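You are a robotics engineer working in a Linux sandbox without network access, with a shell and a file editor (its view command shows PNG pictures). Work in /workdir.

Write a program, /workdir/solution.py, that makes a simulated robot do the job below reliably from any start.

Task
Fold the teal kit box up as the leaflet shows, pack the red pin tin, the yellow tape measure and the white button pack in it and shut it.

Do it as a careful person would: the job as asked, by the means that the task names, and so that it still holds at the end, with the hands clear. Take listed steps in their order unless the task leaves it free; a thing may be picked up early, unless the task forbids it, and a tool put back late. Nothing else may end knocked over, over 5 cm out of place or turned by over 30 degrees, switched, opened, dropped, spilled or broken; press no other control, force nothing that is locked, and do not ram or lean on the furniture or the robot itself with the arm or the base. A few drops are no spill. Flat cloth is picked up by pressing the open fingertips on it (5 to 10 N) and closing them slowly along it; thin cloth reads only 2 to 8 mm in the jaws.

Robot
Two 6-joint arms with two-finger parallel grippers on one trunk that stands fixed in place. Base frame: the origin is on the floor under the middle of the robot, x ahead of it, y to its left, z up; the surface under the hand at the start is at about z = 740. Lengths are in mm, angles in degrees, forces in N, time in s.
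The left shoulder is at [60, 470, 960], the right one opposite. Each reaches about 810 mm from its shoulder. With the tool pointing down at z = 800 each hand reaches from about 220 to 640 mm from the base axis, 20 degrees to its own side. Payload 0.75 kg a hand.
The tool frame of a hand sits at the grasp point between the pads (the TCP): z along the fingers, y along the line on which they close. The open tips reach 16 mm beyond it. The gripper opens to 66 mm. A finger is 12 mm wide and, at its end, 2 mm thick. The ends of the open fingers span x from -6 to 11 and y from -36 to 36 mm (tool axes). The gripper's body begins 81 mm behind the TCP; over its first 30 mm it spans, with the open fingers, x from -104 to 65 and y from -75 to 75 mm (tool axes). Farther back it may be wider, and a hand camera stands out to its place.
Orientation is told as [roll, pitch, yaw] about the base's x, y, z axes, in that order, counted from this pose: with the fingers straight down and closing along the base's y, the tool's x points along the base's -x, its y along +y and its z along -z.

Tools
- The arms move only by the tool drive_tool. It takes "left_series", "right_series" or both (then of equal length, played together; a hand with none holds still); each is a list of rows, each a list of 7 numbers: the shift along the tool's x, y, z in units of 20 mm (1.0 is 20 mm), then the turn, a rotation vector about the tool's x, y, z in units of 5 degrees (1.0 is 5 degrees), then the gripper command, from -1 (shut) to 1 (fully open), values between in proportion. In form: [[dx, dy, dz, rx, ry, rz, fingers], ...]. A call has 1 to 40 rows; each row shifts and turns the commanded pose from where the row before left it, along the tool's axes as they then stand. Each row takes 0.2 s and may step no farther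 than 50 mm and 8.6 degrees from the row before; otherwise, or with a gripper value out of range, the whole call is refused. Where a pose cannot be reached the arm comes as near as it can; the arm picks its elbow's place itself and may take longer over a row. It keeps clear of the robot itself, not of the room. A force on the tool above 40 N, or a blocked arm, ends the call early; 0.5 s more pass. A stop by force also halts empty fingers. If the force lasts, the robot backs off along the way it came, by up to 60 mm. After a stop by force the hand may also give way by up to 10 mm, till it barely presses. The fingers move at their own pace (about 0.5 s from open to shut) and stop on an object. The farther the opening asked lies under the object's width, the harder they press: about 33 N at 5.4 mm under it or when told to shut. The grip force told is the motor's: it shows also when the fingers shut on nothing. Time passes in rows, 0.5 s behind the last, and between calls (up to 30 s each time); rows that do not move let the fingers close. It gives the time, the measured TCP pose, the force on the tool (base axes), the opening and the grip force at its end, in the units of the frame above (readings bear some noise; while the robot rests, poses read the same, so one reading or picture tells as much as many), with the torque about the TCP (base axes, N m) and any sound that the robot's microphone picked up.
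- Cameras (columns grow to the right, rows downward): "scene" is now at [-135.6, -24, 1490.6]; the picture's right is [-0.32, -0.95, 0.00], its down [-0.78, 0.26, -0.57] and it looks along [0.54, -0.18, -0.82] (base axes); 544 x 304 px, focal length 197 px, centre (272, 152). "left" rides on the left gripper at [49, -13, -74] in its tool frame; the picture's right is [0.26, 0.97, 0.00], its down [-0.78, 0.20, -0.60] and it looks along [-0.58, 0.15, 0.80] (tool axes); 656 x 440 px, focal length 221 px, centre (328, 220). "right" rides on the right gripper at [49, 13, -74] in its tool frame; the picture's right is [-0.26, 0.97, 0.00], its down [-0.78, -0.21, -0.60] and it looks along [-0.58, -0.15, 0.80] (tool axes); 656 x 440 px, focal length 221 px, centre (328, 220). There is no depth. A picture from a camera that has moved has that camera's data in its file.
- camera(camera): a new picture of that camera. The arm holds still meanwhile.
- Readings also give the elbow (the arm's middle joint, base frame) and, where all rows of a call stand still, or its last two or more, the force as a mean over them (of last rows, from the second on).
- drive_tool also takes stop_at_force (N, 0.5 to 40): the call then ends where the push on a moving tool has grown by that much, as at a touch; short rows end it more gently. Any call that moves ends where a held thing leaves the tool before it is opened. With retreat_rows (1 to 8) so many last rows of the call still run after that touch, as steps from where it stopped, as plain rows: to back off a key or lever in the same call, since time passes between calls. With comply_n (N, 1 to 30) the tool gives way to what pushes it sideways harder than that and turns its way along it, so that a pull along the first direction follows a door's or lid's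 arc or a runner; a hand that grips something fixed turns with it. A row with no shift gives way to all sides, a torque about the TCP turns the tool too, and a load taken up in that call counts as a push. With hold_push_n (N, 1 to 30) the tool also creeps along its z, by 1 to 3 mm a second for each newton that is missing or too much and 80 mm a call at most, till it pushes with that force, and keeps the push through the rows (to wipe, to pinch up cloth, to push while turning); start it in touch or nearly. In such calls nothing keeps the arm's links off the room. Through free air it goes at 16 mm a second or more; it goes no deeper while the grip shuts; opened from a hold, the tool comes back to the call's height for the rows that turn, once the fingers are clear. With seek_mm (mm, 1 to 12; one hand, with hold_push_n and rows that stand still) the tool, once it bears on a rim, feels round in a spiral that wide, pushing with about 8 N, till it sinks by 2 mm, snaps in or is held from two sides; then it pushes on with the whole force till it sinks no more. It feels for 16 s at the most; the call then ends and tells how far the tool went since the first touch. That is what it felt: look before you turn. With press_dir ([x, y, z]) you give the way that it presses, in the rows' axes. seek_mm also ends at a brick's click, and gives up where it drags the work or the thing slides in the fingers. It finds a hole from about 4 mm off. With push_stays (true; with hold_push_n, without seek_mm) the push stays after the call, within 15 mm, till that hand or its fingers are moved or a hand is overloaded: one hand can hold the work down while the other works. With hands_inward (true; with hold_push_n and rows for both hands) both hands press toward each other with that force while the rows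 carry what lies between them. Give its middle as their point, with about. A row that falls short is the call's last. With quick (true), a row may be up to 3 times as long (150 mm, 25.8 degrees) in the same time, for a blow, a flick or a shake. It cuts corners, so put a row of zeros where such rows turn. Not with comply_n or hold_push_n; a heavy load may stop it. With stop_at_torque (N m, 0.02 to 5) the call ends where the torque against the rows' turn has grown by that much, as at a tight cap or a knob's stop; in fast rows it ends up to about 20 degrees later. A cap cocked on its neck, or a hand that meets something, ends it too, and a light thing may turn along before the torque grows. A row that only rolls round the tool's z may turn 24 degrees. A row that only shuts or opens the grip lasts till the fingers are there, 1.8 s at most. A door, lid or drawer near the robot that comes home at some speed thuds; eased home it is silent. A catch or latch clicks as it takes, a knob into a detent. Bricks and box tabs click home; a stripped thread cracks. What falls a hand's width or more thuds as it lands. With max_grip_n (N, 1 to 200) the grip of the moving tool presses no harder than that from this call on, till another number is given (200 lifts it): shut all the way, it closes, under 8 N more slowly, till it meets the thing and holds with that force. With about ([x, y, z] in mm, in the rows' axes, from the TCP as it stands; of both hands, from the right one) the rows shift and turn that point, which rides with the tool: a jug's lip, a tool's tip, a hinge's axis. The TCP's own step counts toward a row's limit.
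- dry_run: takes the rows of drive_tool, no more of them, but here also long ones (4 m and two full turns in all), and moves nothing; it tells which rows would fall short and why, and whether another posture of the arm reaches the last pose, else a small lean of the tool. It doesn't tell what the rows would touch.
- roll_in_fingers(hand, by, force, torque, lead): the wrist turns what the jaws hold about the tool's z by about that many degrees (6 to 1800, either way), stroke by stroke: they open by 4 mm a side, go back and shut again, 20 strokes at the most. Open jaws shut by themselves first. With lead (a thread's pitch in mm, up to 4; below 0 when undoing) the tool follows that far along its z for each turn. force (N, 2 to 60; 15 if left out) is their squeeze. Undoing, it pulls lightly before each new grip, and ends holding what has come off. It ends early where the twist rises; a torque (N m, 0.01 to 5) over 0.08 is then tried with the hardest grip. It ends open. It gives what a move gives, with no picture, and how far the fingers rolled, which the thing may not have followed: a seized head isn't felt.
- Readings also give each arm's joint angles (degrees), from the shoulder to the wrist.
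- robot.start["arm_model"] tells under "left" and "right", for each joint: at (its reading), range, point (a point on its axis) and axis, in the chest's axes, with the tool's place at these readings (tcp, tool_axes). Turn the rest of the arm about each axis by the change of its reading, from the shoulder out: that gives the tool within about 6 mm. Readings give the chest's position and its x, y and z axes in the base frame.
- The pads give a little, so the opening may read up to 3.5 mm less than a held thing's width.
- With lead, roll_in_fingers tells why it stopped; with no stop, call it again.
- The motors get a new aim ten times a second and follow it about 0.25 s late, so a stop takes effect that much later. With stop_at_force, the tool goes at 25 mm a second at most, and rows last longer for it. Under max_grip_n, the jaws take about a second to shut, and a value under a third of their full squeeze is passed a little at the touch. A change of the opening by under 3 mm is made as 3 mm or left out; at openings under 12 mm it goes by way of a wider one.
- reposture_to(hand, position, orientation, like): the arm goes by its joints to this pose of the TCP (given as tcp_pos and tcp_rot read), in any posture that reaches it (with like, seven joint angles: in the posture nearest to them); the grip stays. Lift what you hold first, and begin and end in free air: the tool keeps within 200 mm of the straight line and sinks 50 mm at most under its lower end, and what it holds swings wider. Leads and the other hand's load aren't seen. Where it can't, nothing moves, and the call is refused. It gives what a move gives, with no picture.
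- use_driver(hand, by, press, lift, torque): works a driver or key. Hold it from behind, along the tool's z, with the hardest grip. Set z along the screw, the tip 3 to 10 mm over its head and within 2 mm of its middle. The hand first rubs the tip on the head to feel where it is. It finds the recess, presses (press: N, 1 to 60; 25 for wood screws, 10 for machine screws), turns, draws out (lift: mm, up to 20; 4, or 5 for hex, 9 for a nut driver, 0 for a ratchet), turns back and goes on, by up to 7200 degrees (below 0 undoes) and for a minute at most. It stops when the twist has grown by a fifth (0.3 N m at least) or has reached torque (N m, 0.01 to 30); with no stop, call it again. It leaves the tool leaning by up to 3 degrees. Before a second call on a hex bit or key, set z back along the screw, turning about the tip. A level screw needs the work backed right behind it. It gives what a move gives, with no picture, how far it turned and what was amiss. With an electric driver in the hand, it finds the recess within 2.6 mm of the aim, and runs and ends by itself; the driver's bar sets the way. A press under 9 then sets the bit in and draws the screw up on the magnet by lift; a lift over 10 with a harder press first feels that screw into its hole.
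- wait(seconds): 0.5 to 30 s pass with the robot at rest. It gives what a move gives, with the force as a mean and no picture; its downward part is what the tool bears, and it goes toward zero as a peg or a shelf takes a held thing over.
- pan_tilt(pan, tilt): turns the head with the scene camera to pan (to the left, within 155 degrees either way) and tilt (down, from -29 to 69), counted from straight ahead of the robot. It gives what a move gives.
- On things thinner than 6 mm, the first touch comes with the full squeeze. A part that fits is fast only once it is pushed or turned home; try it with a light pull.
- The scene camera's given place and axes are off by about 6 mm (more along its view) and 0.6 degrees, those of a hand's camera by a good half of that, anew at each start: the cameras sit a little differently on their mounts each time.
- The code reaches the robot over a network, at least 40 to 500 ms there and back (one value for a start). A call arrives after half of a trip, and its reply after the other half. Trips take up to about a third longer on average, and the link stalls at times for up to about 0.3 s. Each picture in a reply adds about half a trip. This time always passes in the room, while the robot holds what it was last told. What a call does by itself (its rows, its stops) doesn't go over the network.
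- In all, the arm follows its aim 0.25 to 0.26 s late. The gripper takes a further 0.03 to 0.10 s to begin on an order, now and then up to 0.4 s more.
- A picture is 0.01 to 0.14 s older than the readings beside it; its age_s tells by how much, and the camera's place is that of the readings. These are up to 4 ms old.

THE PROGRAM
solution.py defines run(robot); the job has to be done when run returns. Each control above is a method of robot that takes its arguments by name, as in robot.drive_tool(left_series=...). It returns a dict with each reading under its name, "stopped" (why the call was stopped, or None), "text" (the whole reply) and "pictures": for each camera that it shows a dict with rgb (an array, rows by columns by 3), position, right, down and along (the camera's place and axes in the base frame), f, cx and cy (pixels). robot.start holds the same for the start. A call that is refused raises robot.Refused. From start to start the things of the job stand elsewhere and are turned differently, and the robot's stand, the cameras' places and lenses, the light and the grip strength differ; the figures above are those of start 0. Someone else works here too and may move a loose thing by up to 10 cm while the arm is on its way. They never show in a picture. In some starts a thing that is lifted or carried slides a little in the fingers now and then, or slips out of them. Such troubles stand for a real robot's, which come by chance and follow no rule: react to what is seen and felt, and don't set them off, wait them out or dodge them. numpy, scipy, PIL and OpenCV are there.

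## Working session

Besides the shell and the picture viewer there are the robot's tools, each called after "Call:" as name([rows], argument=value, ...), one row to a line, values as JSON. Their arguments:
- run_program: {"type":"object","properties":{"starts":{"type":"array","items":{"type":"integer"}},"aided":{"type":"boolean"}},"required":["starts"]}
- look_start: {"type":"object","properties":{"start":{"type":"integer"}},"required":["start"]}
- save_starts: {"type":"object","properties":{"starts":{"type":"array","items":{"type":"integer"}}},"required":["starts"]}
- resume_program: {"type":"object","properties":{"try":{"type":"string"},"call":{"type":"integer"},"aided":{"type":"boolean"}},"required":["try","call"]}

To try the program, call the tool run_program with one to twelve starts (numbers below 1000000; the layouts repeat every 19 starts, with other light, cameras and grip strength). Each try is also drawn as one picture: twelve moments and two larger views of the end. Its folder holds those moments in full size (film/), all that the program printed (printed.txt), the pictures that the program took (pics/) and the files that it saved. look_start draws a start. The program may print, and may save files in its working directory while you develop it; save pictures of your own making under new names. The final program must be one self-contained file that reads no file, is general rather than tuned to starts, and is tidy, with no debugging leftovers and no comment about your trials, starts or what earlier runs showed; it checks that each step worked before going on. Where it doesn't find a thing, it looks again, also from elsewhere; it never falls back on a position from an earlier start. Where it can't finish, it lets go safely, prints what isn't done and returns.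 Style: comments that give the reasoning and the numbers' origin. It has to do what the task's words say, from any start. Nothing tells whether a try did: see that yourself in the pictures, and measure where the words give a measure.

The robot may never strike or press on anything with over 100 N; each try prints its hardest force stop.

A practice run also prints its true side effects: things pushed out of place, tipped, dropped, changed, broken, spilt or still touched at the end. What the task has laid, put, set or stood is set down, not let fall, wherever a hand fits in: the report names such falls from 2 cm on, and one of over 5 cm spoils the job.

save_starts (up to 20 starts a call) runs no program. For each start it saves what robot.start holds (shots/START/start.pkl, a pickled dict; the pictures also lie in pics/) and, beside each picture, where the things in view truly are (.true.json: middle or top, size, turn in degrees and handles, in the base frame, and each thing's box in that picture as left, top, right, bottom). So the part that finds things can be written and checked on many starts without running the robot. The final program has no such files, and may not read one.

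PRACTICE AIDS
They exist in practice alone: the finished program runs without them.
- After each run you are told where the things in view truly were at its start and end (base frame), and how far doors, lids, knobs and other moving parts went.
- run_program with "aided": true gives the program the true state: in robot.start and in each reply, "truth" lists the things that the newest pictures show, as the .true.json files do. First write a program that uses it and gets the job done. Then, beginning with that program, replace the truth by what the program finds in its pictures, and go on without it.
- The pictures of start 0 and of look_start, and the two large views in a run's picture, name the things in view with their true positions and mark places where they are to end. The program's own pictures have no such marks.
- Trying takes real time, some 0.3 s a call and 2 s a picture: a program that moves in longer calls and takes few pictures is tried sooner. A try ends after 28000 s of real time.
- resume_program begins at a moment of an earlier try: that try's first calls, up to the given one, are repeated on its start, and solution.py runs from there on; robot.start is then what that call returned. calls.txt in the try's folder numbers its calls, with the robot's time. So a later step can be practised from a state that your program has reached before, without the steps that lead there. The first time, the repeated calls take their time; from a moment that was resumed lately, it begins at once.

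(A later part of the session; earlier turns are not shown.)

```bash
cd /workdir/dev; cat src/a_core.py
```

```text
import re

import cv2
import numpy as np
from scipy.ndimage import map_coordinates
from scipy.optimize import least_squares
from scipy.spatial.transform import Rotation

X, Y, Z = np.eye(3)
HANDS = ('left', 'right')
TABLE = 740.0


class Failed(Exception):
    """A step did not work, even when tried again."""


def vec(*values):
    return np.array(values, float)


def unit(v):
    return np.asarray(v, float) / np.linalg.norm(v)


def rot(axis, degrees):
    """The matrix of a turn about a unit axis; for an array of angles, a stack of them."""
    x, y, z = axis
    angle = np.radians(degrees)[..., None, None]
    cross = np.array([[0, -z, y], [z, 0, -x], [-y, x, 0]])
    return np.eye(3) + np.sin(angle) * cross + (1 - np.cos(angle)) * (cross @ cross)


def sin(degrees):
    return np.sin(np.radians(degrees))


def cos(degrees):
    return np.cos(np.radians(degrees))


def angle_of(y, x):
    return np.degrees(np.arctan2(y, x))


def length(v):
    return np.linalg.norm(v, axis=-1)


def turn_by(rotvec):
    return Rotation.from_rotvec(np.radians(rotvec)).as_matrix()


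def turn_of(R):
    return np.degrees(Rotation.from_matrix(R).as_rotvec())


def wrap(degrees):
    return (degrees + 180.0) % 360.0 - 180.0


# ---------------------------------------------------------------------------------------------
# The arms. Link lengths and joint ranges are those of robot.start["arm_model"].
# ---------------------------------------------------------------------------------------------
UPPER_ARM = vec(59.55, 0, 300)
FOREARM = 300.0
WRIST_TO_TCP = 199.8
# The elbow is kept 9 degrees short of the stretched arm, which it makes at 11.
JOINT_RANGE = np.array([[-175, 175], [-104, 70], [20, 178], [-175, 175], [-105, 126], [-175, 175]], float)
FLANGE = np.array([[0, 0, 1], [0, 1, 0], [-1, 0, 0]], float)
FINGERS_DOWN = np.diag([-1.0, 1.0, -1.0])
# The middle of the fingers' ends in the tool frame. All poses of the plan are poses of this point.
TIP = vec(4.3, 0, 16.3)
SIDE = {'left': 1, 'right': -1}


def shoulder(hand):
    return vec(60, 470 * SIDE[hand], 960)


def chain(hand, q):
    """The TCP's place and axes, and a point and the axis of each joint, at the joint angles q."""
    s, p = SIDE[hand], shoulder(hand)
    R = rot(Z, -s * q[..., 0]) @ rot(Y, q[..., 1])
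    joints = [(p, -s * Z), (p, R[..., 1])]
    p, R = p + R @ UPPER_ARM, R @ rot(Y, q[..., 2] - 90)
    joints.append((p, R[..., 1]))
    p, R = p + FOREARM * R[..., 0], R @ rot(X, -s * q[..., 3])
    joints += [(p, -s * R[..., 0]), (p, R[..., 1])]
    R = R @ rot(Y, q[..., 4]) @ rot(X, -s * q[..., 5])
    joints.append((p, -s * R[..., 0]))
    return p + WRIST_TO_TCP * R[..., 0], R @ FLANGE, joints


def joint_angles(hand, p, R):
    """The joint angles, elbow up and wrist bent forward, that put the TCP at a pose. For a pose that
    is too far the arm comes out stretched, which lies beyond the elbow's range."""
    s = SIDE[hand]
    w = p - WRIST_TO_TCP * R[..., 2] - shoulder(hand)
    a, b = length(UPPER_ARM), FOREARM
    d = np.clip(length(w), 20, a + b - 1e-6)
    heading, rise = angle_of(w[..., 1], w[..., 0]), angle_of(w[..., 2], length(w[..., :2]))
    upper = rise + np.degrees(np.arccos((a * a + d * d - b * b) / (2 * a * d)))
    fore = rise - np.degrees(np.arccos((b * b + d * d - a * a) / (2 * b * d)))
    lift = 90 - upper - angle_of(UPPER_ARM[0], UPPER_ARM[2])
    M = rot(Y, fore) @ rot(Z, -heading) @ R @ FLANGE.T
    roll, spin = angle_of(M[..., 1, 0], -M[..., 2, 0]), angle_of(M[..., 0, 1], M[..., 0, 2])
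    bend = angle_of(length(M[..., 0, 1:]), M[..., 0, 0])
    return np.stack([-s * heading, lift, 90 - fore - lift, -s * roll, bend, -s * spin], axis=-1)


def read_pose(reply, hand):
    R = Rotation.from_euler('xyz', reply[hand + '_tcp_rot'], degrees=True).as_matrix() @ FINGERS_DOWN
    return np.array(reply[hand + '_tcp_pos'], float), R


class Calibration:
    """What lies between an arm's readings and its true pose: the zeros of its six joints (degrees),
    a shift of its foot (mm), and the shift and turn of the camera on its mount."""
    SPREAD = np.r_[[2.5] * 6, [5.0] * 3, [3.0] * 3, [0.3] * 3]

    def __init__(self, hand, values=None):
        self.hand = hand
        self.values = np.zeros(15) if values is None else values

    def tip(self, q):
        p, R, _ = chain(self.hand, q + self.values[:6])
        return p + self.values[6:9] + R @ TIP, R

    def joints(self, p, R):
        return joint_angles(self.hand, p - R @ TIP - self.values[6:9], R) - self.values[:6]

    def mount(self):
        """The camera's place and its axes (right, down, along) in the tool frame, as the task gives them."""
        s = SIDE[self.hand]
        along = unit(vec(-0.575, 0.1525 * s, 0.8038))
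        right = unit(np.cross(along, Z) * -1)
        axes = np.column_stack([-right, np.cross(along, -right), along])
        return vec(49, -13 * s, -73.8) + self.values[9:12], turn_by(self.values[12:]) @ axes

    def camera(self, q):
        p, R = self.tip(q)
        place, axes = self.mount()
        return p + R @ (place - TIP), R @ axes


# ---------------------------------------------------------------------------------------------
# The box. Its frame has u across the blank, v from the front wall toward the lid, and its origin
# on the table under the middle of the floor. The outlines are measured on the flat blank (mm).
# ---------------------------------------------------------------------------------------------
CARD = 2.9
HALF_WIDTH, HALF_DEPTH, WALL = 89.0, 76.6, 51.0
EAR_CREASE, EAR_END = 73.3, 132.5
TOP_CREASE, INNER_CREASE, INNER_END = -127.7, -134.4, -182.7
LID_CREASE, TUCK_CREASE, TUCK_END = 127.6, 271.3, 315.4
WING_CREASE, WING_END = 84.5, 127.7


class Panel:
    """A stiff piece of the blank. It turns about a crease that runs through a point, and lies on
    the outward side of it; a positive angle lifts it off the table."""

    def __init__(self, name, parent, crease, outward, outline):
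        self.name, self.parent = name, parent
        self.crease, self.outward = vec(*crease, CARD / 2), vec(*outward, 0)
        self.axis = np.cross(self.outward, Z)
        outline = np.array(outline, float)
        area = np.sum(outline[:, 0] * np.roll(outline[:, 1], -1) - outline[:, 1] * np.roll(outline[:, 0], -1))
        self.outline = outline if area > 0 else outline[::-1]


def make_panels():
    def both(half):
        return half + [(-u, v) for u, v in half[::-1]]

    panels = [
        Panel('floor', None, (0, 0), (0, 0), both([(89.8, -HALF_DEPTH), (89.8, HALF_DEPTH)])),
        Panel('front', 'floor', (0, -HALF_DEPTH), (0, -1), both([(89.8, TOP_CREASE), (89.8, -HALF_DEPTH)])),
        Panel('top', 'front', (0, TOP_CREASE), (0, -1), both([(89.8, INNER_CREASE), (89.8, TOP_CREASE)])),
        Panel('inner', 'top', (0, INNER_CREASE), (0, -1), both([(83.2, INNER_END), (86.1, INNER_CREASE)])),
        Panel('back', 'floor', (0, HALF_DEPTH), (0, 1), both([(89.8, HALF_DEPTH), (89.8, LID_CREASE)])),
        Panel('lid', 'back', (0, LID_CREASE), (0, 1), both([(85, LID_CREASE), (85, TUCK_CREASE)])),
        Panel('tuck', 'lid', (0, TUCK_CREASE), (0, 1), both([(80.3, TUCK_CREASE), (68.2, TUCK_END)]))]
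    for name, s in (('far', 1), ('near', -1)):
        panels.append(Panel(name, 'floor', (s * HALF_WIDTH, 0), (s, 0), [
            (s * u, v) for u, v in [(HALF_WIDTH, -74), (140, -74), (140, 74), (HALF_WIDTH, 74)]]))
        for end, t in (('front', -1), ('back', 1)):
            panels.append(Panel(f'{name} {end} ear', name, (0, t * EAR_CREASE), (0, t), [
                (s * u, t * v) for u, v in [(91.7, EAR_CREASE), (138.1, EAR_CREASE), (138.1, 112.7),
                                            (128.1, EAR_END), (91.7, EAR_END)]]))
        panels.append(Panel(f'{name} wing', 'lid', (s * WING_CREASE, 0), (s, 0), [
            (s * u, v) for u, v in [(WING_CREASE, 135.2), (96.8, 138.9), (108.8, 150), (118.1, 164.4),
                                    (WING_END, 181.5), (WING_END, 248.8), (WING_CREASE, 265.9)]]))
    return {panel.name: panel for panel in panels}


PANELS = make_panels()


class Box:
    """Where the box lies (x, y, yaw) and how far each crease is folded (degrees), by name."""

    def __init__(self, state):
        self.state = {**{name: 0.0 for name in PANELS if name != 'floor'}, **state}
        self.R = rot(Z, self.state['yaw'])
        self.origin = vec(self.state['x'], self.state['y'], TABLE)
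        self._frames = {'floor': (self.origin, self.R)}

    def __getitem__(self, name):
        return self.state[name]

    def but(self, changes=(), **more):
        return Box({**self.state, **dict(changes), **more})

    @property
    def placing(self):
        return vec(self['x'], self['y'], self['yaw'])

    def placed(self, placing):
        return self.but(zip(('x', 'y', 'yaw'), placing))

    def frame(self, name):
        """The shift and turn that take a point of the flat blank to its place on this panel."""
        if name not in self._frames:
            panel = PANELS[name]
            p, R = self.frame(panel.parent)
            turned = R @ rot(panel.axis, self.state[name])
            self._frames[name] = (p + (R - turned) @ panel.crease, turned)
        return self._frames[name]

    def at(self, u, v, height=0.0, panel='floor'):
        p, R = self.frame(panel)
        return p + R @ vec(u, v, height)

    def inward(self, panel):
        """The direction in which a push on a panel's outer face folds it."""
        return self.frame(panel)[1][:, 2]

    def local(self, point):
        return (point - self.origin) @ self.R
```

```bash
cd /workdir/dev; cat src/c_motion.py
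```

```text
# ---------------------------------------------------------------------------------------------
# Moving. Plans are made for the true fingertips; the calibration turns them into joint angles,
# and the command leads those by each joint's sag and friction.
# ---------------------------------------------------------------------------------------------
FULL_OPENING = 66.0
# Motor torque for each degree that a joint is held off its command (N m).
JOINT_STIFFNESS = vec(1.2, 3.9, 3.3, 0.3, 1.8, 0.3)


class Pose:
    """Where the fingertips are to be: their middle, the tool's axes, their opening (mm), and the
    force (N) and moment (N mm) with which they are to bear on what they touch there."""

    def __init__(self, p, R, opening, push=(0, 0, 0), twist=(0, 0, 0)):
        self.p, self.R, self.opening = np.array(p, float), R, opening
        self.push, self.twist = np.array(push, float), np.array(twist, float)

    def but(self, **changes):
        return Pose(**{**vars(self), **changes})

    def shifted(self, by):
        return self.but(p=self.p + by)

    def free(self, above=0.0):
        return self.but(p=self.p + above * Z, push=0 * Z, twist=0 * Z)

    def placed(self, placing):
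        """From the frame of a box to that of the room; for an array of placings, a stack of poses."""
        R = rot(Z, placing[..., 2])
        return Pose(R @ self.p + placing * [1, 1, 0], R @ self.R, self.opening, R @ self.push, R @ self.twist)

    def finger(self, direction):
        """The tip of the finger that lies toward a direction."""
        return self.p + self.R[:, 1] * np.sign(self.R[:, 1] @ direction) * self.opening / 2

    def steps_to(self, other, step):
        """How many rows lead to another pose, at step mm a row (a degree counts as 4 mm)."""
        turn = length(turn_of(other.R @ self.R.T))
        return int(np.ceil(max(length(other.p - self.p), 4 * turn, abs(other.opening - self.opening) / 2,
                               length(other.push - self.push), 1e-6) / step))

    def toward(self, other, share):
        between = {key: value + (vars(other)[key] - value) * share for key, value in vars(self).items()}
        return Pose(**{**between, 'R': turn_by(turn_of(other.R @ self.R.T) * share) @ self.R})


def aim(heading, elevation, spin=0.0):
    """Tool axes for fingers that point toward a heading and so many degrees below the level. With no
    spin they close level and the hand camera is underneath; with 90 they close in an upright plane."""
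    return rot(Z, heading) @ rot(Y, elevation - 90) @ rot(Z, spin) @ FINGERS_DOWN


def inside_range(q):
    """By how many degrees the joint that is nearest to an end of its range stays short of it."""
    return np.minimum(q - JOINT_RANGE[:, 0], JOINT_RANGE[:, 1] - q).min(-1)


class Arm:
    def __init__(self, hand, reply):
        self.hand, self.cal = hand, Calibration(hand)
        # For each joint: its steady lag and its lag by friction (degrees), and how sure these are.
        self.lag = np.column_stack([np.zeros(6), [0.3, 0.65, 0.55, 0.1, 0.15, 0.4]])
        self.doubt = np.tile(np.diag([0.5, 0.2]) ** 2, (6, 1, 1))
        self.read(reply)
        self.restart(reply)

    def read(self, reply):
        self.q = joint_angles(self.hand, *read_pose(reply, self.hand))
        self.opening = reply[self.hand + '_opening']
        self.force = np.array(reply[self.hand + '_contact_force'])

    def restart(self, reply):
        """At the start and after a stop, the robot takes the measured pose as its command."""
        self.command = read_pose(reply, self.hand)
        self.goal, self.sense, self.ahead = self.pose, np.zeros(6), np.zeros(3)
        self.doubt[:, 0, 0] += 0.3 ** 2

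    @property
    def pose(self):
        return Pose(*self.cal.tip(self.q), self.opening)

    def joints(self, pose):
        return self.cal.joints(pose.p, pose.R)

    def reaches(self, pose):
        return inside_range(self.joints(pose)) > 1

    def give(self, q, pose):
        """How far the joints yield to the load on the fingertips."""
        p, R, joints = chain(self.hand, q)
        moments = [np.sum(axis * (np.cross(p + R @ TIP - point, pose.push) + pose.twist), -1) for point, axis in joints]
        return np.stack(moments, -1) / 1000 / JOINT_STIFFNESS

    def rows(self, path):
        """The rows of drive_tool for a list of poses. Keeps track of the command that they leave."""
        rows, last = [], self.q
        for pose in path:
            q = self.joints(pose)
            if inside_range(q) < -6:
                raise Failed(f'the {self.hand} arm does not reach {np.round(pose.p)}')
            self.sense = np.clip(self.sense + (q - last) / 0.08, -1, 1)
            p, R, _ = chain(self.hand, q + self.lag[:, 0] + self.lag[:, 1] * self.sense + self.give(q, pose))
            shift, turn = (p - self.command[0]) @ self.command[1], turn_of(self.command[1].T @ R)
            # A row may be 50 mm and 8.6 degrees long; what is cut off here, the next row makes up for.
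            share = min(1, 49 / max(length(shift), 1), 8.4 / max(length(turn), 1))
            self.command = (self.command[0] + self.command[1] @ shift * share, self.command[1] @ turn_by(turn * share))
            grip = np.clip(2 * pose.opening / FULL_OPENING - 1, -1, 1)
            rows.append([float(v) for v in (*(shift * share / 20), *(turn * share / 5), grip)])
            self.doubt[:, 0, 0] += 0.04 ** 2 * length(shift) / 10
            self.goal, last = pose, q
        return rows

    def learn(self, before):
        """After a move through free air, a Kalman filter takes the miss of each joint into its lags."""
        behind = joint_angles(self.hand, *self.command) - self.q
        # With the wrist nearly straight, its two rolls cannot be told apart.
        for j in range(6) if self.q[4] > 20 else (0, 1, 2):
            seen = vec(1, self.sense[j])
            surprise = behind[j] - seen @ self.lag[j]
            slid = (self.q[j] - before[j]) * self.sense[j] > 0.05
            if abs(self.sense[j]) == 1 and (slid or surprise * self.sense[j] > 0):
                gain = self.doubt[j] @ seen / (seen @ self.doubt[j] @ seen + 0.1 ** 2)
                self.lag[j] += gain * surprise
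                self.lag[j, 1] = np.clip(self.lag[j, 1], 0, 1.3)
                self.doubt[j] += np.diag([0.04, 0.015]) ** 2 - np.outer(gain, seen @ self.doubt[j])


class Body:
    """The robot: both arms and the cameras."""

    def __init__(self, robot):
        self.robot, self.reply = robot, robot.start
        self.arms = {hand: Arm(hand, robot.start) for hand in HANDS}
        self.scene_error = np.zeros(6)
        self.heard, self.looked = '', False

    def play(self, paths, free=False, **options):
        """Runs a list of poses, one for each row, on one or both hands. Tells whether it ran to its end."""
        count, first = max(map(len, paths.values())), 0
        paths = {hand: path + path[-1:] * (count - len(path)) for hand, path in paths.items()}
        while first < count:
            before = {hand: self.arms[hand].q for hand in paths}
            series = {hand + '_series': self.arms[hand].rows(path[first:first + 40]) for hand, path in paths.items()}
            self.reply = self.robot.drive_tool(**series, **options)
            text = self.reply['text']
            self.heard, self.looked = self.heard + text, False
            for arm in self.arms.values():
                arm.read(self.reply)
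            if self.reply['stopped'] or 'approached as far as' in text:
                for hand in paths:
                    self.arms[hand].restart(self.reply)
                # A flap that slides off a finger counts as a lost load; that is no reason to stop.
                lost = re.search(r'stopped in row (\d+).*left the tool', text)
                if not lost or free:
                    return False
                first += max(int(lost.group(1)) - 2, 1)
                continue
            for hand in paths if free else ():
                self.arms[hand].learn(before[hand])
            first += 40
        return True

    def path(self, hand, poses, step):
        path, last = [], self.arms[hand].goal
        for pose in poses:
            count = last.steps_to(pose, step)
            path += [last.toward(pose, (i + 1) / count) for i in range(count)]
            last = pose
        return path

    def move(self, hand, *poses, step=4.0, **options):
        """Takes a hand through poses at step mm a row, where it may touch things."""
        return self.play({hand: self.path(hand, poses, step)}, **options)

    def follow(self, hand, poses, every=1, limit=(14, 10), step=6.0, **options):
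        """Takes a hand through poses under load. The arm is soft, so after every few poses its command is
        set further ahead by a share of what it lacks, up to a limit (mm; sideways, and up or down)."""
        arm = self.arms[hand]
        for first in range(0, len(poses), every):
            some = poses[first:first + every]
            if not self.move(hand, *[pose.shifted(arm.ahead) for pose in some], step=step, **options):
                return False
            ahead = arm.ahead + 0.65 * (some[-1].p - arm.pose.p)
            arm.ahead = vec(*ahead[:2] * min(1, limit[0] / max(length(ahead[:2]), 1e-6)), np.clip(ahead[2], -limit[1], limit[1]))
        return True

    def fly(self, hand, *poses, step=20.0, within=None):
        """Takes a hand through poses in free air, and then closes in on the last to within so many mm."""
        arm, path = self.arms[hand], self.path(hand, poses, step)
        arm.ahead = np.zeros(3)
        done = self.play({hand: path + path[-1:]}, free=True)
        for _ in range(4):
            if not done or within is None or length(arm.pose.p - poses[-1].p) < within:
                break
            done = self.play({hand: [poses[-1]] * 2}, free=True)
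        return done

    def look(self, name):
        picture, self.looked = self.robot.camera(camera=name)['pictures'][name], True
        if name not in HANDS:
            return View(name, picture)
        return View(name, picture, self.arms[name].q, self.arms[name].opening)

    def camera(self, view):
        return self.arms[view.name].cal.camera(view.q) if view.name in HANDS else moved(view.given, self.scene_error)
```

```bash
cd /workdir/dev; cat src/d_room.py src/e_place.py
```

```text
# ---------------------------------------------------------------------------------------------
# Keeping clear. The hand is a few blocks in the tool frame, as (x, |y|, distance behind the tips).
# ---------------------------------------------------------------------------------------------
HAND_BLOCKS = np.array([[[-30, -1, 97], [31, 75, 141]],      # the rail of the fingers
                        [[28, -1, 81], [61, 34, 108]],       # the hand camera
                        [[-108, -1, 111], [-28, 23, 158]],   # the housing opposite to it
                        [[-36, -1, 141], [32, 34, 240]]],    # the wrist
                       float)
BLOCK_POINTS = np.array([(x, y, -back) for low, high in HAND_BLOCKS for x in (low[0], high[0])
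                         for y in (-high[1], high[1]) for back in (low[2], high[2])])
# The robot stops a hand that, by its own readings, comes nearer to its deck than this x, below this height.
DECK_EDGE, DECK_TOP = 177.0, 885.0
# A margin (mm) that is good enough; more counts for nothing.
AMPLE = 12.0


def block_gap(points, low, high):
    """The least distance of some points from a block; below 0 if one is inside."""
    beyond = np.maximum(low - points, points - high)
    return (length(np.maximum(beyond, 0)) + np.minimum(beyond.max(-1), 0)).min(-1, initial=np.inf)


def hand_gap(pose, points):
    """How far the nearest of some points is from a hand. A finger is a wedge 51 mm long."""
    local = (points - pose.p) @ pose.R * [1, 1, -1]
    local[:, 1] = np.abs(local[:, 1])
    k = np.clip(local[:, 2:], 0, 51)
    finger = (vec(-4.7, pose.opening / 2, 0) + k * [-0.37, 0.1, 0],
              vec(4.7, pose.opening / 2 + 2.3, 97) + k * [0.41, 0.42, 0])
    return min(block_gap(local, low, high) for low, high in (finger, *HAND_BLOCKS))


def hand_points(pose):
    """The corners of a hand's blocks, and then points on the backs of its fingers."""
    fingers = [(x, s * (pose.opening / 2 + 2.3 + 0.42 * k), -k) for s in (1, -1)
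               for x, k in ((-24, 51), (26, 51), (0, 24), (0, 0))]
    return pose.p[..., None, :] + np.vstack([BLOCK_POINTS, fingers]) @ np.swapaxes(pose.R, -1, -2)


def hands_gap(a, b):
    """The margin between two hands; the robot itself keeps them some 15 mm apart."""
    def outline(pose):
        corners = hand_points(pose)
        blocks = corners[:len(BLOCK_POINTS)].reshape(-1, 8, 1, 3)
        return np.vstack([corners, ((blocks + blocks.transpose(0, 2, 1, 3)) / 2).reshape(-1, 3)])
    return min(hand_gap(a, outline(b)), hand_gap(b, outline(a))) - 18


def box_points(box, without=()):
    """Points along the edges of the box's panels."""
    frames = [(box.frame(name), EDGES[name][0]) for name in PANELS if name not in without]
    return np.vstack([p + points @ R.T for (p, R), points in frames])


def raised(box, without=()):
    points = box_points(box, without)
    return points[points[:, 2] > TABLE + 8]


def clearance(poses, points):
    """The least gap that some poses of a hand leave to some points and, but for the fingers, to the table."""
    return min(min(hand_gap(pose, points), hand_points(pose)[:len(BLOCK_POINTS), 2].min() - TABLE + 5) for pose in poses)


def touching(point, R, push, toward=-Z):
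    """The pose in which the shut fingertips bear on a point, with the corner that lies toward a direction."""
    return Pose(point - R[:, 0] * np.clip(8 * toward @ R[:, 0], -1, 1) * 4.7, R, 0, push)


def facing(hand, point):
    """The heading from a hand's shoulder to a point."""
    return angle_of(*(point - shoulder(hand))[1::-1])


def other(hand):
    return HANDS[hand == 'left']


class Leaflet:
    """It stands on a foot line 420 mm long, is 265 mm high and leans back by 30 degrees."""

    def __init__(self, foot, yaw):
        self.foot, self.R = vec(foot[0], foot[1], TABLE), rot(Z, yaw)

    def gap(self, points, beside=0.0):
        local = (points - self.foot) @ self.R
        local[..., 0] = local[..., 0] * cos(30) - local[..., 2] * sin(30)
        return block_gap(local, vec(0, -210 - beside, -50), vec(400, 210 + beside, 265 + beside)) - 4


class Board:
    """The notions board, 100 by 270 mm, taken as high as the things on it."""

    def __init__(self, centre, yaw):
        self.centre, self.R = vec(centre[0], centre[1], TABLE), rot(Z, yaw)

    def gap(self, points):
        return block_gap((points - self.centre) @ self.R, vec(-50, -135, -50), vec(50, 135, 31))


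class Room:
    """The robot among the things on the table: what leaves room, and how a hand gets somewhere."""
    PARK = {'left': Pose((330, 520, 1000), aim(-30, 80), FULL_OPENING),
            'right': Pose((330, -330, 980), aim(50, 75), FULL_OPENING)}

    def __init__(self, body):
        self.body, self.arms = body, body.arms
        self.box = self.leaflet = self.board = None

    def margin(self, hand, pose, fingers_clear=True):
        """The least margin (mm) that a pose, or each of a stack, leaves to the joints' limits and the furnishings."""
        arm = self.arms[hand]
        q = arm.joints(pose)
        # A joint's degree counts as 3 mm; 4 degrees stay in hand for sag and pressing.
        reach = 3 * (inside_range(q) - 4)
        p, R, joints = chain(hand, q + arm.lag[:, 0] + arm.give(q, pose))
        corners = hand_points(pose)
        both = np.concatenate([corners + 10 * X, hand_points(pose.but(p=p + R @ TIP, R=R))], -2)
        deck = np.maximum(both[..., 0] - DECK_EDGE, both[..., 2] - DECK_TOP).min(-1)
        elbow, wrist = joints[2][0][..., None, :], joints[3][0][..., None, :]
        forearm = wrist + (elbow - wrist) * np.linspace(0, 0.6, 4)[:, None]
        # Only the hand's corners are tested, so the leaflet is taken a little wider and higher than it is.
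        return np.min([reach, deck, self.leaflet.gap(corners, 20), self.leaflet.gap(forearm) - 45,
                       self.board.gap(corners[..., :None if fingers_clear else len(BLOCK_POINTS), :])], axis=0)

    def lying_margin(self, box, placings):
        """The margin that the box itself leaves to the leaflet and the board, at each of some placings."""
        flat = box.placed(0 * Z)
        points = np.vstack([flat.at(*corner, 0, name) for name, panel in PANELS.items()
                            for corner in np.vstack([panel.outline, (panel.outline + np.roll(panel.outline, 1, 0)) / 2])])
        points = points[length(points[:, :2] / [88, 120]) > 1]
        points = points @ np.swapaxes(rot(Z, placings[..., 2]), -1, -2) + (placings * [1, 1, 0])[..., None, :]
        return np.minimum(self.leaflet.gap(points, 5), self.board.gap(points) - 4)

    def route(self, hand, pose):
        """Poses that lead up, over and down to a pose, by the lowest way that is clear."""
        arm, points, neighbour = self.arms[hand], raised(self.box), self.arms[other(hand)].goal
        start, best = arm.goal.free(), None

        def margin(at):
            gap = hands_gap(at, neighbour) if length(at.p - neighbour.p) < 520 else np.inf
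            return min(self.margin(hand, at), hand_gap(at, points), gap, hand_points(at)[:, 2].min() - TABLE)

        enough = min(15, margin(start), margin(pose)) - 2
        for height in (0, 820, 870, 930, 1010, 1080):
            ends = [end.shifted(max(height - end.p[2], 0) * Z) for end in (start, pose)]
            if height and not all(map(arm.reaches, ends)):
                continue
            first, last = map(arm.joints, ends)
            count = max(ends[0].steps_to(ends[1], 30), int(np.abs(last - first).max() / 7) + 1)
            over = [Pose(*arm.cal.tip(first + (last - first) * t), start.opening + (pose.opening - start.opening) * t)
                    for t in np.linspace(0, 1, count + 1)]
            worst = min(map(margin, over + [start.toward(ends[0], 0.5), pose.toward(ends[1], 0.5)]))
            if best is None or worst > best[0]:
                best = (worst, over + [pose])
            if worst >= enough:
                break
        return best[1] if best[0] > min(enough, 0) - 6 else None

    def go(self, hand, pose, within=None):
        """Takes a hand to a pose through free air; the other hand is parked if it bars the way."""
        for _ in range(3):
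            route = self.route(hand, pose)
            if route is None and pose is not self.PARK[hand]:
                self.park(other(hand))
                route = self.route(hand, pose)
            if route is None:
                raise Failed(f'there is no clear way for the {hand} hand')
            if self.body.fly(hand, *route, step=32, within=within):
                return
            self.body.move(hand, self.arms[hand].pose.free(25), step=8)
        raise Failed(f'the {hand} hand was stopped on its way')

    def park(self, hand):
        if length(self.arms[hand].goal.p - self.PARK[hand].p) > 5:
            self.go(hand, self.PARK[hand])

    def press(self, hand, pose):
        """Comes down on a pose from above and takes up its push."""
        self.go(hand, pose.free(10), within=2)
        self.body.move(hand, pose.free(), pose, step=4)

    def let_go(self, hand, rise=25.0):
        """Takes the push off where the hand stands, so that the springy arm does not drag the box."""
        arm = self.arms[hand]
        here = arm.pose.but(opening=arm.goal.opening)
        self.body.move(hand, here.but(push=arm.goal.push / 2), here, here.free(rise), step=6)


# ---------------------------------------------------------------------------------------------
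# Placing the box. The strip between the deck and the leaflet is hardly wider than the blank, so
# before a step the box is slid, if need be, to a place that leaves room for it and for the next.
# ---------------------------------------------------------------------------------------------
# Fingers hold on card about twice as well as card holds on the table (0.8 against 0.4).
TABLE_FRICTION, SLIDING_PRESS = 0.4, 9.0
PLACINGS = np.stack(np.meshgrid(np.arange(264, 470, 6.0), np.arange(-40, 381, 20.0), np.arange(-35, 26, 5.0)), -1).reshape(-1, 3)


class Way:
    """One way of doing a step: its settings, each hand's key poses in the frame of the box (the first is
    where it hovers and looks), and the gap that these leave to the box and between the hands.
    A step is given as a function that yields its ways for a box, the best liked first."""

    def __init__(self, settings, poses, gap):
        self.settings, self.poses, self.gap = settings, poses, gap
        if len(poses) == 2:
            self.gap = min(gap, *(hands_gap(a, b) for a in poses['left'][1:] for b in poses['right'][1:]))


def handles(hand):
    """The step of pressing on the box to slide it: the left hand on the flat lid, the right on the flat front or the floor."""
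    def step(box):
        if hand == 'left':
            places = (200, 150, 245) if box['back'] < 4 else ()
        else:
            places = ((-105, -162) if box['front'] + box['top'] + box['inner'] < 5 else ()) + (-20, 25)
        points = raised(box)
        for elevation in (80, 64, 48):
            for v in places:
                for u in (0, 45, -45):
                    for heading in (-75, -30) if hand == 'left' else (70,):
                        pose = touching(box.at(u, v, CARD), aim(heading, elevation), -SLIDING_PRESS * Z)
                        yield Way(pose, {hand: [pose]}, clearance([pose], points))
    return step


class Placer(Room):
    def rate(self, step, placings):
        """For each placing of the box, the best margin among a step's ways, and the way that has it."""
        best, chosen = np.full(len(placings), -25.0), np.full(len(placings), None)
        for way in step(self.box.placed(0 * Z)):
            margin = np.full(len(placings), min(way.gap, AMPLE))
            for hand, poses in way.poses.items():
                for pose in poses[::-1]:
                    rivals = margin > best + 1
                    if rivals.any():
                        margin[rivals] = np.minimum(margin[rivals], self.margin(hand, pose.placed(placings[rivals])))
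            better = margin > best + 1
            best[better], chosen[better] = margin[better], way
            if np.all(best >= AMPLE - 1):
                break
        return best, chosen

    def choose(self, step):
        margins, ways = self.rate(step, self.box.placing[None])
        return margins[0], ways[0]

    def best_handle(self, hand, placings):
        """The way for a hand to press on the box that has the best margin at the worst of some placings."""
        best = (-np.inf, None)
        for way in handles(hand)(self.box.placed(0 * Z)):
            margin = min(way.gap, self.margin(hand, way.settings.placed(placings)).min())
            if margin > best[0] + 1:
                best = (margin, way.settings)
            if margin > 8:
                break
        return best

    def slide_path(self, end):
        """Placings that lead from the box's to another, past the leaflet and the board: margin and list."""
        start = self.box.placing
        near = min(start[0], end[0])
        best, allowed = (-np.inf, None), min(*self.lying_margin(self.box, np.array([start, end])), 5) - 2
        for via in (start, vec(near, end[1], start[2]), vec(near, start[1], end[2]), vec(near, *np.maximum(start, end)[1:])):
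            path = [start]
            for corner in (via, end):
                count = int(np.ceil(length((corner - path[-1]) * [1, 1, 4]) / 6))
                path += list(np.linspace(path[-1], corner, count + 1)[1:])
            margin = self.lying_margin(self.box, np.array(path)).min() - allowed
            if margin > best[0]:
                best = (margin, np.array(path))
            if margin >= 0:
                break
        return best

    def best_placing(self, step, later):
        """Where the box should go for a step, with an eye to some later steps."""
        # The table ends 375 mm before the leaflet.
        placings = PLACINGS[PLACINGS[:, 0] >= min(self.box['x'], self.leaflet.foot[0] - 260)]
        lying = self.lying_margin(self.box, placings)
        placings, lying = placings[lying > 0], lying[lying > 0]
        margin = np.minimum(self.rate(step, placings)[0], lying)
        placings, margin = placings[margin > -12], margin[margin > -12]
        for hand in HANDS:
            margin = np.minimum(margin, self.rate(handles(hand), placings)[0] + 6)
        good = margin > margin.max(initial=-12) - 6
        placings, worth = placings[good], margin[good]
        # A mm of margin is worth 25 mm of sliding, and a slide that is saved about 150 mm.
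        worth -= length((placings - self.box.placing) * [1, 1, 3]) / 25
        share = np.ones(len(placings))
        for following in later:
            share = np.minimum(share, np.clip((self.rate(following, placings)[0] + 2) / 10, 0, 1))
            worth += 6 * share
        best = (-np.inf, None)
        for i in np.argsort(-worth)[:60]:
            if worth[i] <= best[0]:
                break
            ends = np.array([self.box.placing, placings[i]])
            lack = min(0, self.slide_path(placings[i])[0], *(self.best_handle(hand, ends)[0] for hand in HANDS))
            if worth[i] + 3 * lack > best[0] and lack > -8:
                best = (worth[i] + 3 * lack, placings[i])
        return best[1]

    def slide(self, placing):
        """Both hands press on the box and take it to a placing."""
        body, arms, placings = self.body, self.arms, self.slide_path(placing)[1]
        paths = {hand: list(map(self.best_handle(hand, placings)[1].placed, placings)) for hand in HANDS}
        for hand, path in paths.items():
            self.go(hand, path[0].free(70))
        self.observe(*HANDS)
        if length(self.box.placing - placings[0]) > 6:
            return
        for hand, path in paths.items():
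            body.fly(hand, path[0].free(10), within=2)
        body.play({hand: body.path(hand, [path[0].free(), path[0]], 3) for hand, path in paths.items()})
        body.play({hand: [b.but(push=b.push + (b.p - a.p) / max(length(b.p - a.p), 2) * TABLE_FRICTION * SLIDING_PRESS)
                          for a, b in zip(path, path[1:])] for hand, path in paths.items()})
        # The arms are soft, so they are led on by what they still lack.
        for _ in range(3):
            lack = {hand: (paths[hand][-1].p - arms[hand].pose.p) * [1, 1, 0] for hand in HANDS}
            if max(map(length, lack.values())) < 2.5:
                break
            body.play({hand: body.path(hand, [arms[hand].goal.shifted(lack[hand])], 3) for hand in HANDS})
        ends = {hand: paths[hand][-1].but(p=arms[hand].pose.p) for hand in HANDS}
        body.play({hand: body.path(hand, [end, end.free(), end.free(15)], 5) + body.path(hand, [end.free(70)], 20)[-3:]
                   for hand, end in ends.items()})
        self.box = self.box.placed(placing)
        self.observe(*HANDS)

    def get_ready(self, step, later=()):
        """Makes room for a step, takes the hands to where they hover for it, and looks at the box from
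        there, since it may have been moved meanwhile. Gives the settings of the best way to do the step."""
        slides = 0
        for _ in range(10):
            margin, way = self.choose(step)
            if margin < -2 * slides and slides < 5:
                placing, slides = self.best_placing(step, later), slides + 1
                if placing is not None and length(placing - self.box.placing) > 4:
                    self.slide(placing)
                continue
            if margin < -10:
                break
            hovers = {hand: poses[0].placed(self.box.placing) for hand, poses in way.poses.items()}
            away = [hand for hand, pose in hovers.items() if self.arms[hand].goal.steps_to(pose, 45) > 1]
            if not away and self.body.looked:
                return way.settings
            for hand in HANDS:
                if hand not in hovers or hand in away and len(hovers) == 2 and hands_gap(self.arms[hand].goal, hovers[other(hand)]) < 10:
                    self.park(hand)
            for hand in away:
                self.go(hand, hovers[hand])
            self.observe(*hovers)
        raise Failed('there is no room on the table for the next step')
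```

```bash
cd /workdir/dev; cat src/f_stroke.py src/g_tray.py src/j_job.py
```

```text
# ---------------------------------------------------------------------------------------------
# Folding a flap with one hand. One fingertip pins the card just inside the crease, the other takes
# the flap's edge, and the hand leans over about the first; so the blank is not pushed about.
# ---------------------------------------------------------------------------------------------
# A crease that was bent to an angle springs back to SET_SHARE of what lay beyond SET_FROM degrees.
SET_SHARE, SET_FROM = 0.6, 14.0
# A crease's spring (N mm for each degree and each mm of its length).
CREASE_STIFFNESS = 0.047
# At a greater lean the rail of the fingers would come down on the card.
MOST_LEAN = 50.0
# Where along its crease a flap may be taken, and the heading of a hand that closes across it.
GRIPS = {'far': ((0, 55, -55), -90), 'near': ((0, 55, -55), -90), 'far wing': ((-205, -240), -90),
         'near wing': ((205, 240), -90), 'tuck': ((0, 40, -40), 0)}


def set_after(bend):
    return SET_SHARE * (bend - SET_FROM)


def crease_moment(name, now, bend):
    """What it takes (N mm) to bend a crease that rests at one angle to another."""
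    panel = PANELS[name]
    return CREASE_STIFFNESS * np.ptp(panel.outline @ panel.axis[:2]) * max(bend - max(now, set_after(bend)), 0)


class Stroke:
    """One stroke on a flap, at a place along its crease."""

    def __init__(self, box, name, along):
        panel = PANELS[name]
        self.name, self.set = name, max(box[name], 0.0)
        self.span = np.max((panel.outline - panel.crease[:2]) @ panel.outward[:2])
        self.outward, self.axis = box.R @ panel.outward, box.R @ panel.axis
        self.crease = box.at(*(panel.crease + along * panel.axis)[:2], CARD)
        self.upright = aim(box['yaw'] + GRIPS[name][1], 90)
        # The outer tip has to come down beyond the flap's edge, which is less sure when it is raised.
        beyond = self.span * cos(self.set) + 4 + 4 * sin(self.set)
        # A flap that lies flat is held by friction alone; then the inner tip is safest in the crease.
        self.flat = self.set < 17
        self.inset = 4 if self.flat else min(FULL_OPENING - beyond, 42)
        self.opening = min(self.inset + beyond + 1, FULL_OPENING)
        self.lean = np.interp(self.inset, [26, 42], [MOST_LEAN, 42])
        self.caught = self.span * sin(self.set)
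        self.start = self.pose(-np.degrees(CARD / self.opening), self.opening, 0)
        self.hover = self.start.but(opening=FULL_OPENING).free(80)

    def pose(self, lean, opening, press, bend=0.0):
        turn = rot(self.axis, lean)
        half = turn @ self.outward * opening / 2
        return Pose(self.crease - self.inset * self.outward + half, turn @ self.upright, opening, -press * Z,
                    np.cross(half, press * Z) + self.axis * crease_moment(self.name, self.set, bend))

    def opening_for(self, lean, bend):
        """The opening at which the outer finger holds the flap at an angle, by its face or else by its tip."""
        crease = vec(self.inset * cos(lean) - CARD / 2 * sin(lean), -self.inset * sin(lean) - CARD / 2 * cos(lean))
        along = vec(cos(bend - lean), sin(bend - lean))
        root = crease + CARD / 2 * vec(along[1], -along[0])
        edge = root + self.span * along
        tip = root + along * min(self.span, -root[1] / max(along[1], 0.01))
        return max(edge[0] - 0.1 * edge[1], tip[0])

    def holding(self, lean, bend, press):
        return self.pose(lean, self.opening_for(lean, bend), press, bend)

    def carried(self, lean):
        """The flap's angle at a lean, while its edge sticks to the finger where it was caught."""
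        sine = (self.caught + self.inset * sin(lean)) / self.span
        return max(self.set, lean + min(np.degrees(np.arcsin(min(sine, 1))), 60))


def strokes_on(name):
    """The step of folding a flap: the strokes that it takes from here on, at any place along the crease."""
    def step(box):
        points = raised(box, [part for part, panel in PANELS.items() if name in (part, panel.parent)])
        for hand in HANDS if name in ('far', 'near') else ('left',):
            for along in GRIPS[name][0]:
                now, last = Stroke(box, name, along), Stroke(box.but({name: max(box[name], 70)}), name, along)
                poses = [now.hover, now.pose(-3 * now.flat, now.opening, 20),
                         now.holding(now.lean, now.carried(now.lean), 16), last.holding(last.lean, 140, 14)]
                yield Way((hand, along), {hand: poses}, clearance(poses[:3], points))
    return step


class Folder(Placer):
    def stroke(self, name, hand, along, bend, squeeze):
        body, stroke = self.body, Stroke(self.box, name, along)
        lean, reached, leans = stroke.lean, stroke.carried(stroke.lean), np.linspace(0, stroke.lean, 11)
        body.fly(hand, stroke.start.free(stroke.caught + 12), within=1.2)
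        if stroke.caught > 10:
            body.fly(hand, stroke.start.free(10), step=10, within=1.5)
        easing = []
        if stroke.flat:
            # The jaws shut on the rim with 10 N, enough for friction to lift it as the hand leans.
            body.move(hand, stroke.start, stroke.pose(-3, stroke.opening, 20), step=3)
            path = [stroke.holding(-2.5, stroke.set, 20)] * 6 + [stroke.holding(a, stroke.carried(a), 20 - a / 8) for a in leans]
            body.play({hand: [pose.but(opening=30) for pose in path]}, max_grip_n=10)
        else:
            body.move(hand, stroke.start, stroke.pose(0, stroke.opening, 16), step=3)
            path = [stroke.holding(a, stroke.carried(a), 16 - a / 25) for a in leans]
            body.move(hand, *[pose.but(opening=pose.opening + 1) for pose in path], step=12, max_grip_n=18)
            # Only a flap that stands steeply against the finger slides on it; a flatter one would jam.
            if stroke.set > 33:
                folding = [stroke.holding(lean, a, 14) for a in np.arange(bend, min(reached, bend - 1), -6)[::-1]]
                body.play({hand: body.path(hand, folding, 10) + folding[-1:] * 3}, max_grip_n=squeeze)
                easing = [stroke.pose(lean, stroke.opening_for(lean, reached), 5)]
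        wide = np.minimum(stroke.opening_for(lean, reached) + vec(6, 14), FULL_OPENING)
        body.move(hand, *easing, stroke.pose(lean - 22, wide[0], 6), stroke.pose(lean - 32, wide[1], 0),
                  stroke.pose(8, stroke.opening, 0).free(8), step=10)
        body.fly(hand, stroke.hover)
        self.box = self.box.but({name: max(stroke.set, min(set_after(bend if easing else reached), 85))})
        self.observe(hand)

    def fold(self, name, wanted, enough, bend, squeeze, later):
        """Strokes a flap till it rests at the wanted angle; a lesser one is enough once it gains no more."""
        gain = np.inf
        for _ in range(12):
            before = self.box[name]
            if before >= wanted or before >= enough and gain < 2.5:
                return
            self.stroke(name, *self.get_ready(strokes_on(name), later), bend, squeeze)
            gain = self.box[name] - before
        if self.box[name] < enough:
            raise Failed(f'the {name} flap does not stay folded')


# ---------------------------------------------------------------------------------------------
# The ears and the front wall: one hand holds the floor down while the other folds.
# ---------------------------------------------------------------------------------------------
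EARS = ('far back ear', 'near back ear', 'far front ear', 'near front ear')
# An ear that was bent so far rests at about 77 degrees, and the wall pushes it the rest of the way.
EAR_BEND = 143.0


def holding(box, hand, v, elevation, push, spin=0):
    """A hand that comes along the blank from its own side and presses on the middle line of the floor."""
    return touching(box.at(0, v, CARD), aim(box['yaw'] - 90 * SIDE[hand], elevation, spin), box.R @ push)


def ear_hands(name):
    """The hand that pushes an ear, and the one that holds the floor."""
    return HANDS if 'back' in name else HANDS[::-1]


def ear_poses(box, name, angles, elevation):
    """The open hand straddles an ear's end, and the tip of its outer finger takes the ear round. It pushes
    low down and far out: a push at the rim would fold the side, on which the ear hangs, instead."""
    panel, lever, poses = PANELS[name], 47.0, []
    s, t = np.sign(panel.outline[0])
    for angle in angles:
        bent = box.but({name: angle, panel.parent: np.interp(angle, [30, 90], [box[panel.parent], 87])})
        R = aim(box['yaw'] - 90 * t + s * t * np.interp(angle, [60, 135], [0, 35]), elevation)
        finger, upper = R[:, 1] * np.sign(R[:, 1] @ box.R[:, 0] * s), R[:, 0] * np.sign(R[2, 0])
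        tip = bent.at(s * np.interp(angle, [0, 60, 140], [107, 113, 102]), t * (EAR_CREASE + lever), 0, name) - 4.7 * upper
        opening = np.interp(angle, [15, 90], [40, 16])
        push = bent.inward(name) * crease_moment(name, box[name], angle) / lever - Z * np.interp(angle, [60, 100], [0, 2])
        poses.append(Pose(tip - finger * opening / 2, R, opening, push))
    return poses


def ear_step(name):
    def step(box):
        pusher, holder = ear_hands(name)
        # Planned for upright sides, also while they still lie flat.
        box = box.but({side: max(box[side], 80) for side in ('far', 'near')})
        points = raised(box, [name, PANELS[name].parent])
        for elevation in (55, 63):
            poses = ear_poses(box, name, (min(box[name], 60) - 15, 60, 100, EAR_BEND), elevation)
            for steep in (50, 62):
                hold = holding(box, holder, 45 * SIDE[holder], steep, -17 * Z)
                yield Way((elevation, hold), {pusher: [poses[0].free(65), *poses], holder: [hold.free(70), hold]},
                          min(clearance(poses, points), clearance([hold], raised(box))) + 6)
    return step


def front_angle(box):
    return box['front'] + box['top'] + box['inner']


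def catching_poses(box, spin):
    """The shut hand takes the rim of the front flap with the back of its upper finger, which stands upright
    when the hand is at 68 degrees. Up to 40 degrees the rim would jam on it, so the finger rises with it."""
    V, poses = box.R[:, 1], []
    for angle, below, elevation, push in ((0, 1.5, 68, (6, -3)), (4, 1.5, 68, (7, 0)), (10, 1.5, 68, (6.5, 1.5)),
                                          (20, 2, 68, (4.5, 1.5)), (34, 4, 68, (3, 1)), (48, 8, 65, (2.5, 0.5)),
                                          (60, 14, 60, (3, 0))):
        if angle >= front_angle(box) - 6:
            rim = box.but(front=max(angle - box['top'] - box['inner'], box['front'])).at(0, INNER_END, CARD / 2, 'inner')
            tip = rim - below * (Z - V / np.tan(np.radians(elevation + 23))) - 2.3 * V
            poses.append(Pose(tip, aim(box['yaw'] + 90, elevation, spin), 0, box.R @ vec(0, *push)))
    return poses


def rolling_poses(box, spin, radii):
    """The upper fingertip takes the inner wall up, over and down, and so bends the three creases in turn. It
    pushes near the wall's top, so that the first of the two creases there is square before the second gives.
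    The lower fingertip comes to lie against the front wall, so the two end by pinching the double wall."""
    V, poses = box.R[:, 1], []
    for front, top, inner, push in ((75, 0, 0, (3, 0.5)), (90, 0, 0, (4, 0)), (91, 14, 0, (6, -1.5)), (91, 32, 0, (5, -3)),
                                    (91, 50, 0, (4, -5)), (91, 70, 0, (2.5, -7)), (90, 90, 0, (1, -8)), (90, 90, 14, (1, -9)),
                                    (90, 90, 30, (3, -7)), (90, 90, 45, (4, -7)), (90, 90, 60, (5, -7)),
                                    (90, 90, 72, (5, -8)), (90, 90, 82, (6, -8)), (90, 90, 90, (6, -8))):
        if poses and (top < box['top'] or top == 90 and 0 < inner < box['inner']):
            continue
        front = front if poses or front_angle(box) < 66 else box['front']
        bent = box.but(front=front, top=max(top, box['top']), inner=max(inner, box['inner']))
        R = aim(box['yaw'] + 90, np.interp(front_angle(bent), [180, 210, 240, 270], [54, 62, 77, 92]), spin)
        across, wall = R[:, 1] * np.sign(R[:, 1] @ V), bent.inward('front')
        tip = bent.at(0, TOP_CREASE - np.interp(inner, [30, 90], radii), 0, 'inner')
        tip -= across * np.interp(front_angle(bent), [120, 200], [2.3, 0])
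        opening = max((tip - bent.at(0, -HALF_DEPTH, 0, 'front')) @ wall, 0) / (across @ wall) + 3 * (inner < 20)
        poses.append(Pose(tip - across * opening / 2, R, opening, box.R @ vec(0, *push)))
    return poses


def front_poses(box, spin, radii):
    """First a pose that stands off the flap, and then the whole roll."""
    catching, rolling = catching_poses(box, spin), rolling_poses(box, spin, radii)
    if catching:
        return [catching[0].free(1).shifted(-8 * box.R[:, 1]), *catching, *rolling]
    return [rolling[0].free().shifted(-10 * box.inward('inner')), *rolling]


def front_step(box):
    box = box.but({side: max(box[side], 80) for side in ('far', 'near')}).but({ear: max(box[ear], 75) for ear in EARS})
    for spin in (-90, 90):
        poses = front_poses(box, spin, (36, 40))
        keys = [poses[0].free(60), poses[0], poses[-14:][0], poses[-8], poses[-1]]
        # The holder leans toward the front, against the push that the other hand gives.
        hold = holding(box, 'left', 43, 48, vec(0, -3, -21))
        yield Way((spin, hold), {'left': [hold.free(70), hold], 'right': keys}, clearance([hold], raised(box)) + 6)


class Tray(Folder):
    def push_ear(self, name, elevation, hold):
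        body, box, (pusher, holder) = self.body, self.box, ear_hands(name)
        poses = ear_poses(box, name, np.linspace(box[name] - 15, EAR_BEND, 25), elevation)
        self.press(holder, hold.placed(box.placing))
        body.fly(pusher, poses[0], step=12, within=2)
        body.follow(pusher, poses[1:], every=4, limit=(12, 10))
        # The way back stays low, so that the finger does not lift the ear and tip the side.
        low = self.arms[pusher].goal.p[2]
        back = [pose.free(low - pose.p[2]) for pose in ear_poses(box, name, np.linspace(EAR_BEND, 50, 6), elevation)]
        body.move(pusher, *back, back[-1].free(30), step=10)
        body.fly(pusher, back[-1].free(85))
        self.let_go(holder)
        self.box = box.but({name: set_after(EAR_BEND)})
        self.observe(pusher, holder)

    def fold_ear(self, name, later):
        for _ in range(4):
            if self.box[name] > 60:
                return
            self.push_ear(name, *self.get_ready(ear_step(name), later))
        if self.box[name] < 50:
            raise Failed(f'the {name} does not stay folded')

    def roll_front(self, spin, hold):
        body, box, arm = self.body, self.box, self.arms['right']
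        poses = front_poses(box, spin, VARIANT['radii'])
        self.press('left', hold.placed(box.placing))
        body.fly('right', poses[0], step=12, within=1.5)
        body.heard = ''
        body.follow('right', poses[1:], limit=(16, 10), step=5, max_grip_n=25)
        pinch = poses[-1].but(opening=0)
        for down, squeeze in ((8, 25), (15, 25), (21, 25), (21, 200)):
            if 'click' not in body.heard:
                body.follow('right', [pinch.but(push=pinch.push * [1, 1, 0] - down * Z)], limit=(16, 3), max_grip_n=squeeze)
        loose = arm.pose.but(opening=24)
        body.move('right', loose, loose.but(opening=50), step=6)
        body.move('right', loose.but(opening=60).free(55), step=10)
        body.fly('right', loose.but(opening=FULL_OPENING).free(100))
        self.let_go('left')
        self.box = box.but(front=90, top=90, inner=90) if 'click' in body.heard else box.but(front=50, top=45, inner=45)
        self.observe(*HANDS)

    def lock_front(self):
        for _ in range(3):
            if front_angle(self.box) > 250:
                return
            self.roll_front(*self.get_ready(front_step))
        if front_angle(self.box) < 250:
            raise Failed('the front wall does not lock')


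# ---------------------------------------------------------------------------------------------
# The job.
# ---------------------------------------------------------------------------------------------
class Job(Packer):
    def survey(self):
        body = self.body
        views = [View(name, picture) for name, picture in body.robot.start['pictures'].items()]
        maps = sum(card_map(view, view.given) * (1 if view.name == 'scene' else 0.3) for view in views)
        _, box = search_blank(maps, np.arange(-60, 61, 3))
        body.fly('right', self.PARK['right'])
        views = []
        for hand, s in SIDE.items():
            x, y = box['x'], box['y'] + (60 if hand == 'left' else -30)
            for dx, dy, z, R in ((-20, 90, 900, aim(-90 * s, 90, 15 * s)), (-20, 20, 850, aim(-80 * s, 60, 90 * s)),
                                 (-40, 20, 870, aim(0, 105)), (10, 20, 850, aim(-60 * s, 55, -100 * s)),
                                 (-10, 60, 850, aim(-90 * s, 80))):
                pose = Pose((max(x + dx, 290), y + dy * s, z), R, FULL_OPENING)
                while inside_range(self.arms[hand].joints(pose)) < 6 and abs(pose.p[1]) < 400:
                    pose = pose.shifted(vec(-5, 20 * s, 0))
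                body.fly(hand, pose, step=26)
                views.append(body.look(hand))
            body.fly(hand, self.PARK[hand], step=26)
        views.append(body.look('scene'))
        cals, body.scene_error, self.box, misses = calibrate(views, box)
        for hand, arm in self.arms.items():
            arm.cal = cals[hand]
            arm.goal = arm.pose
        return misses

    def fold_sides(self):
        self.fold('far', 82, 76, 165, 30, [strokes_on('near')])
        self.fold('near', 82, 76, 165, 30, [ear_step(EARS[0])])

    def fold_ears(self):
        for i, name in enumerate(EARS):
            self.fold_ear(name, [*map(ear_step, EARS[i + 1:]), front_step])

    def fold_flaps(self):
        later = [strokes_on('near wing'), strokes_on('tuck')]
        self.fold('far wing', 89, 86, 165, 24, later)
        self.fold('near wing', 89, 86, 165, 24, later[1:])
        self.fold('tuck', *VARIANT['tuck'], 24, [])

    def stand_back(self):
        self.find_things()
        steps = [back_step, *map(self.pack_step, SIZES), shut_step]
        if min(self.choose(step)[0] for step in steps) < 3:
            self.slide(self.best_placing(steps[0], steps[1:]))
        self.fold_back(steps[1:])

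    def pack_all(self):
        self.park('left')
        for name in SIZES:
            self.pack(name, [])
```

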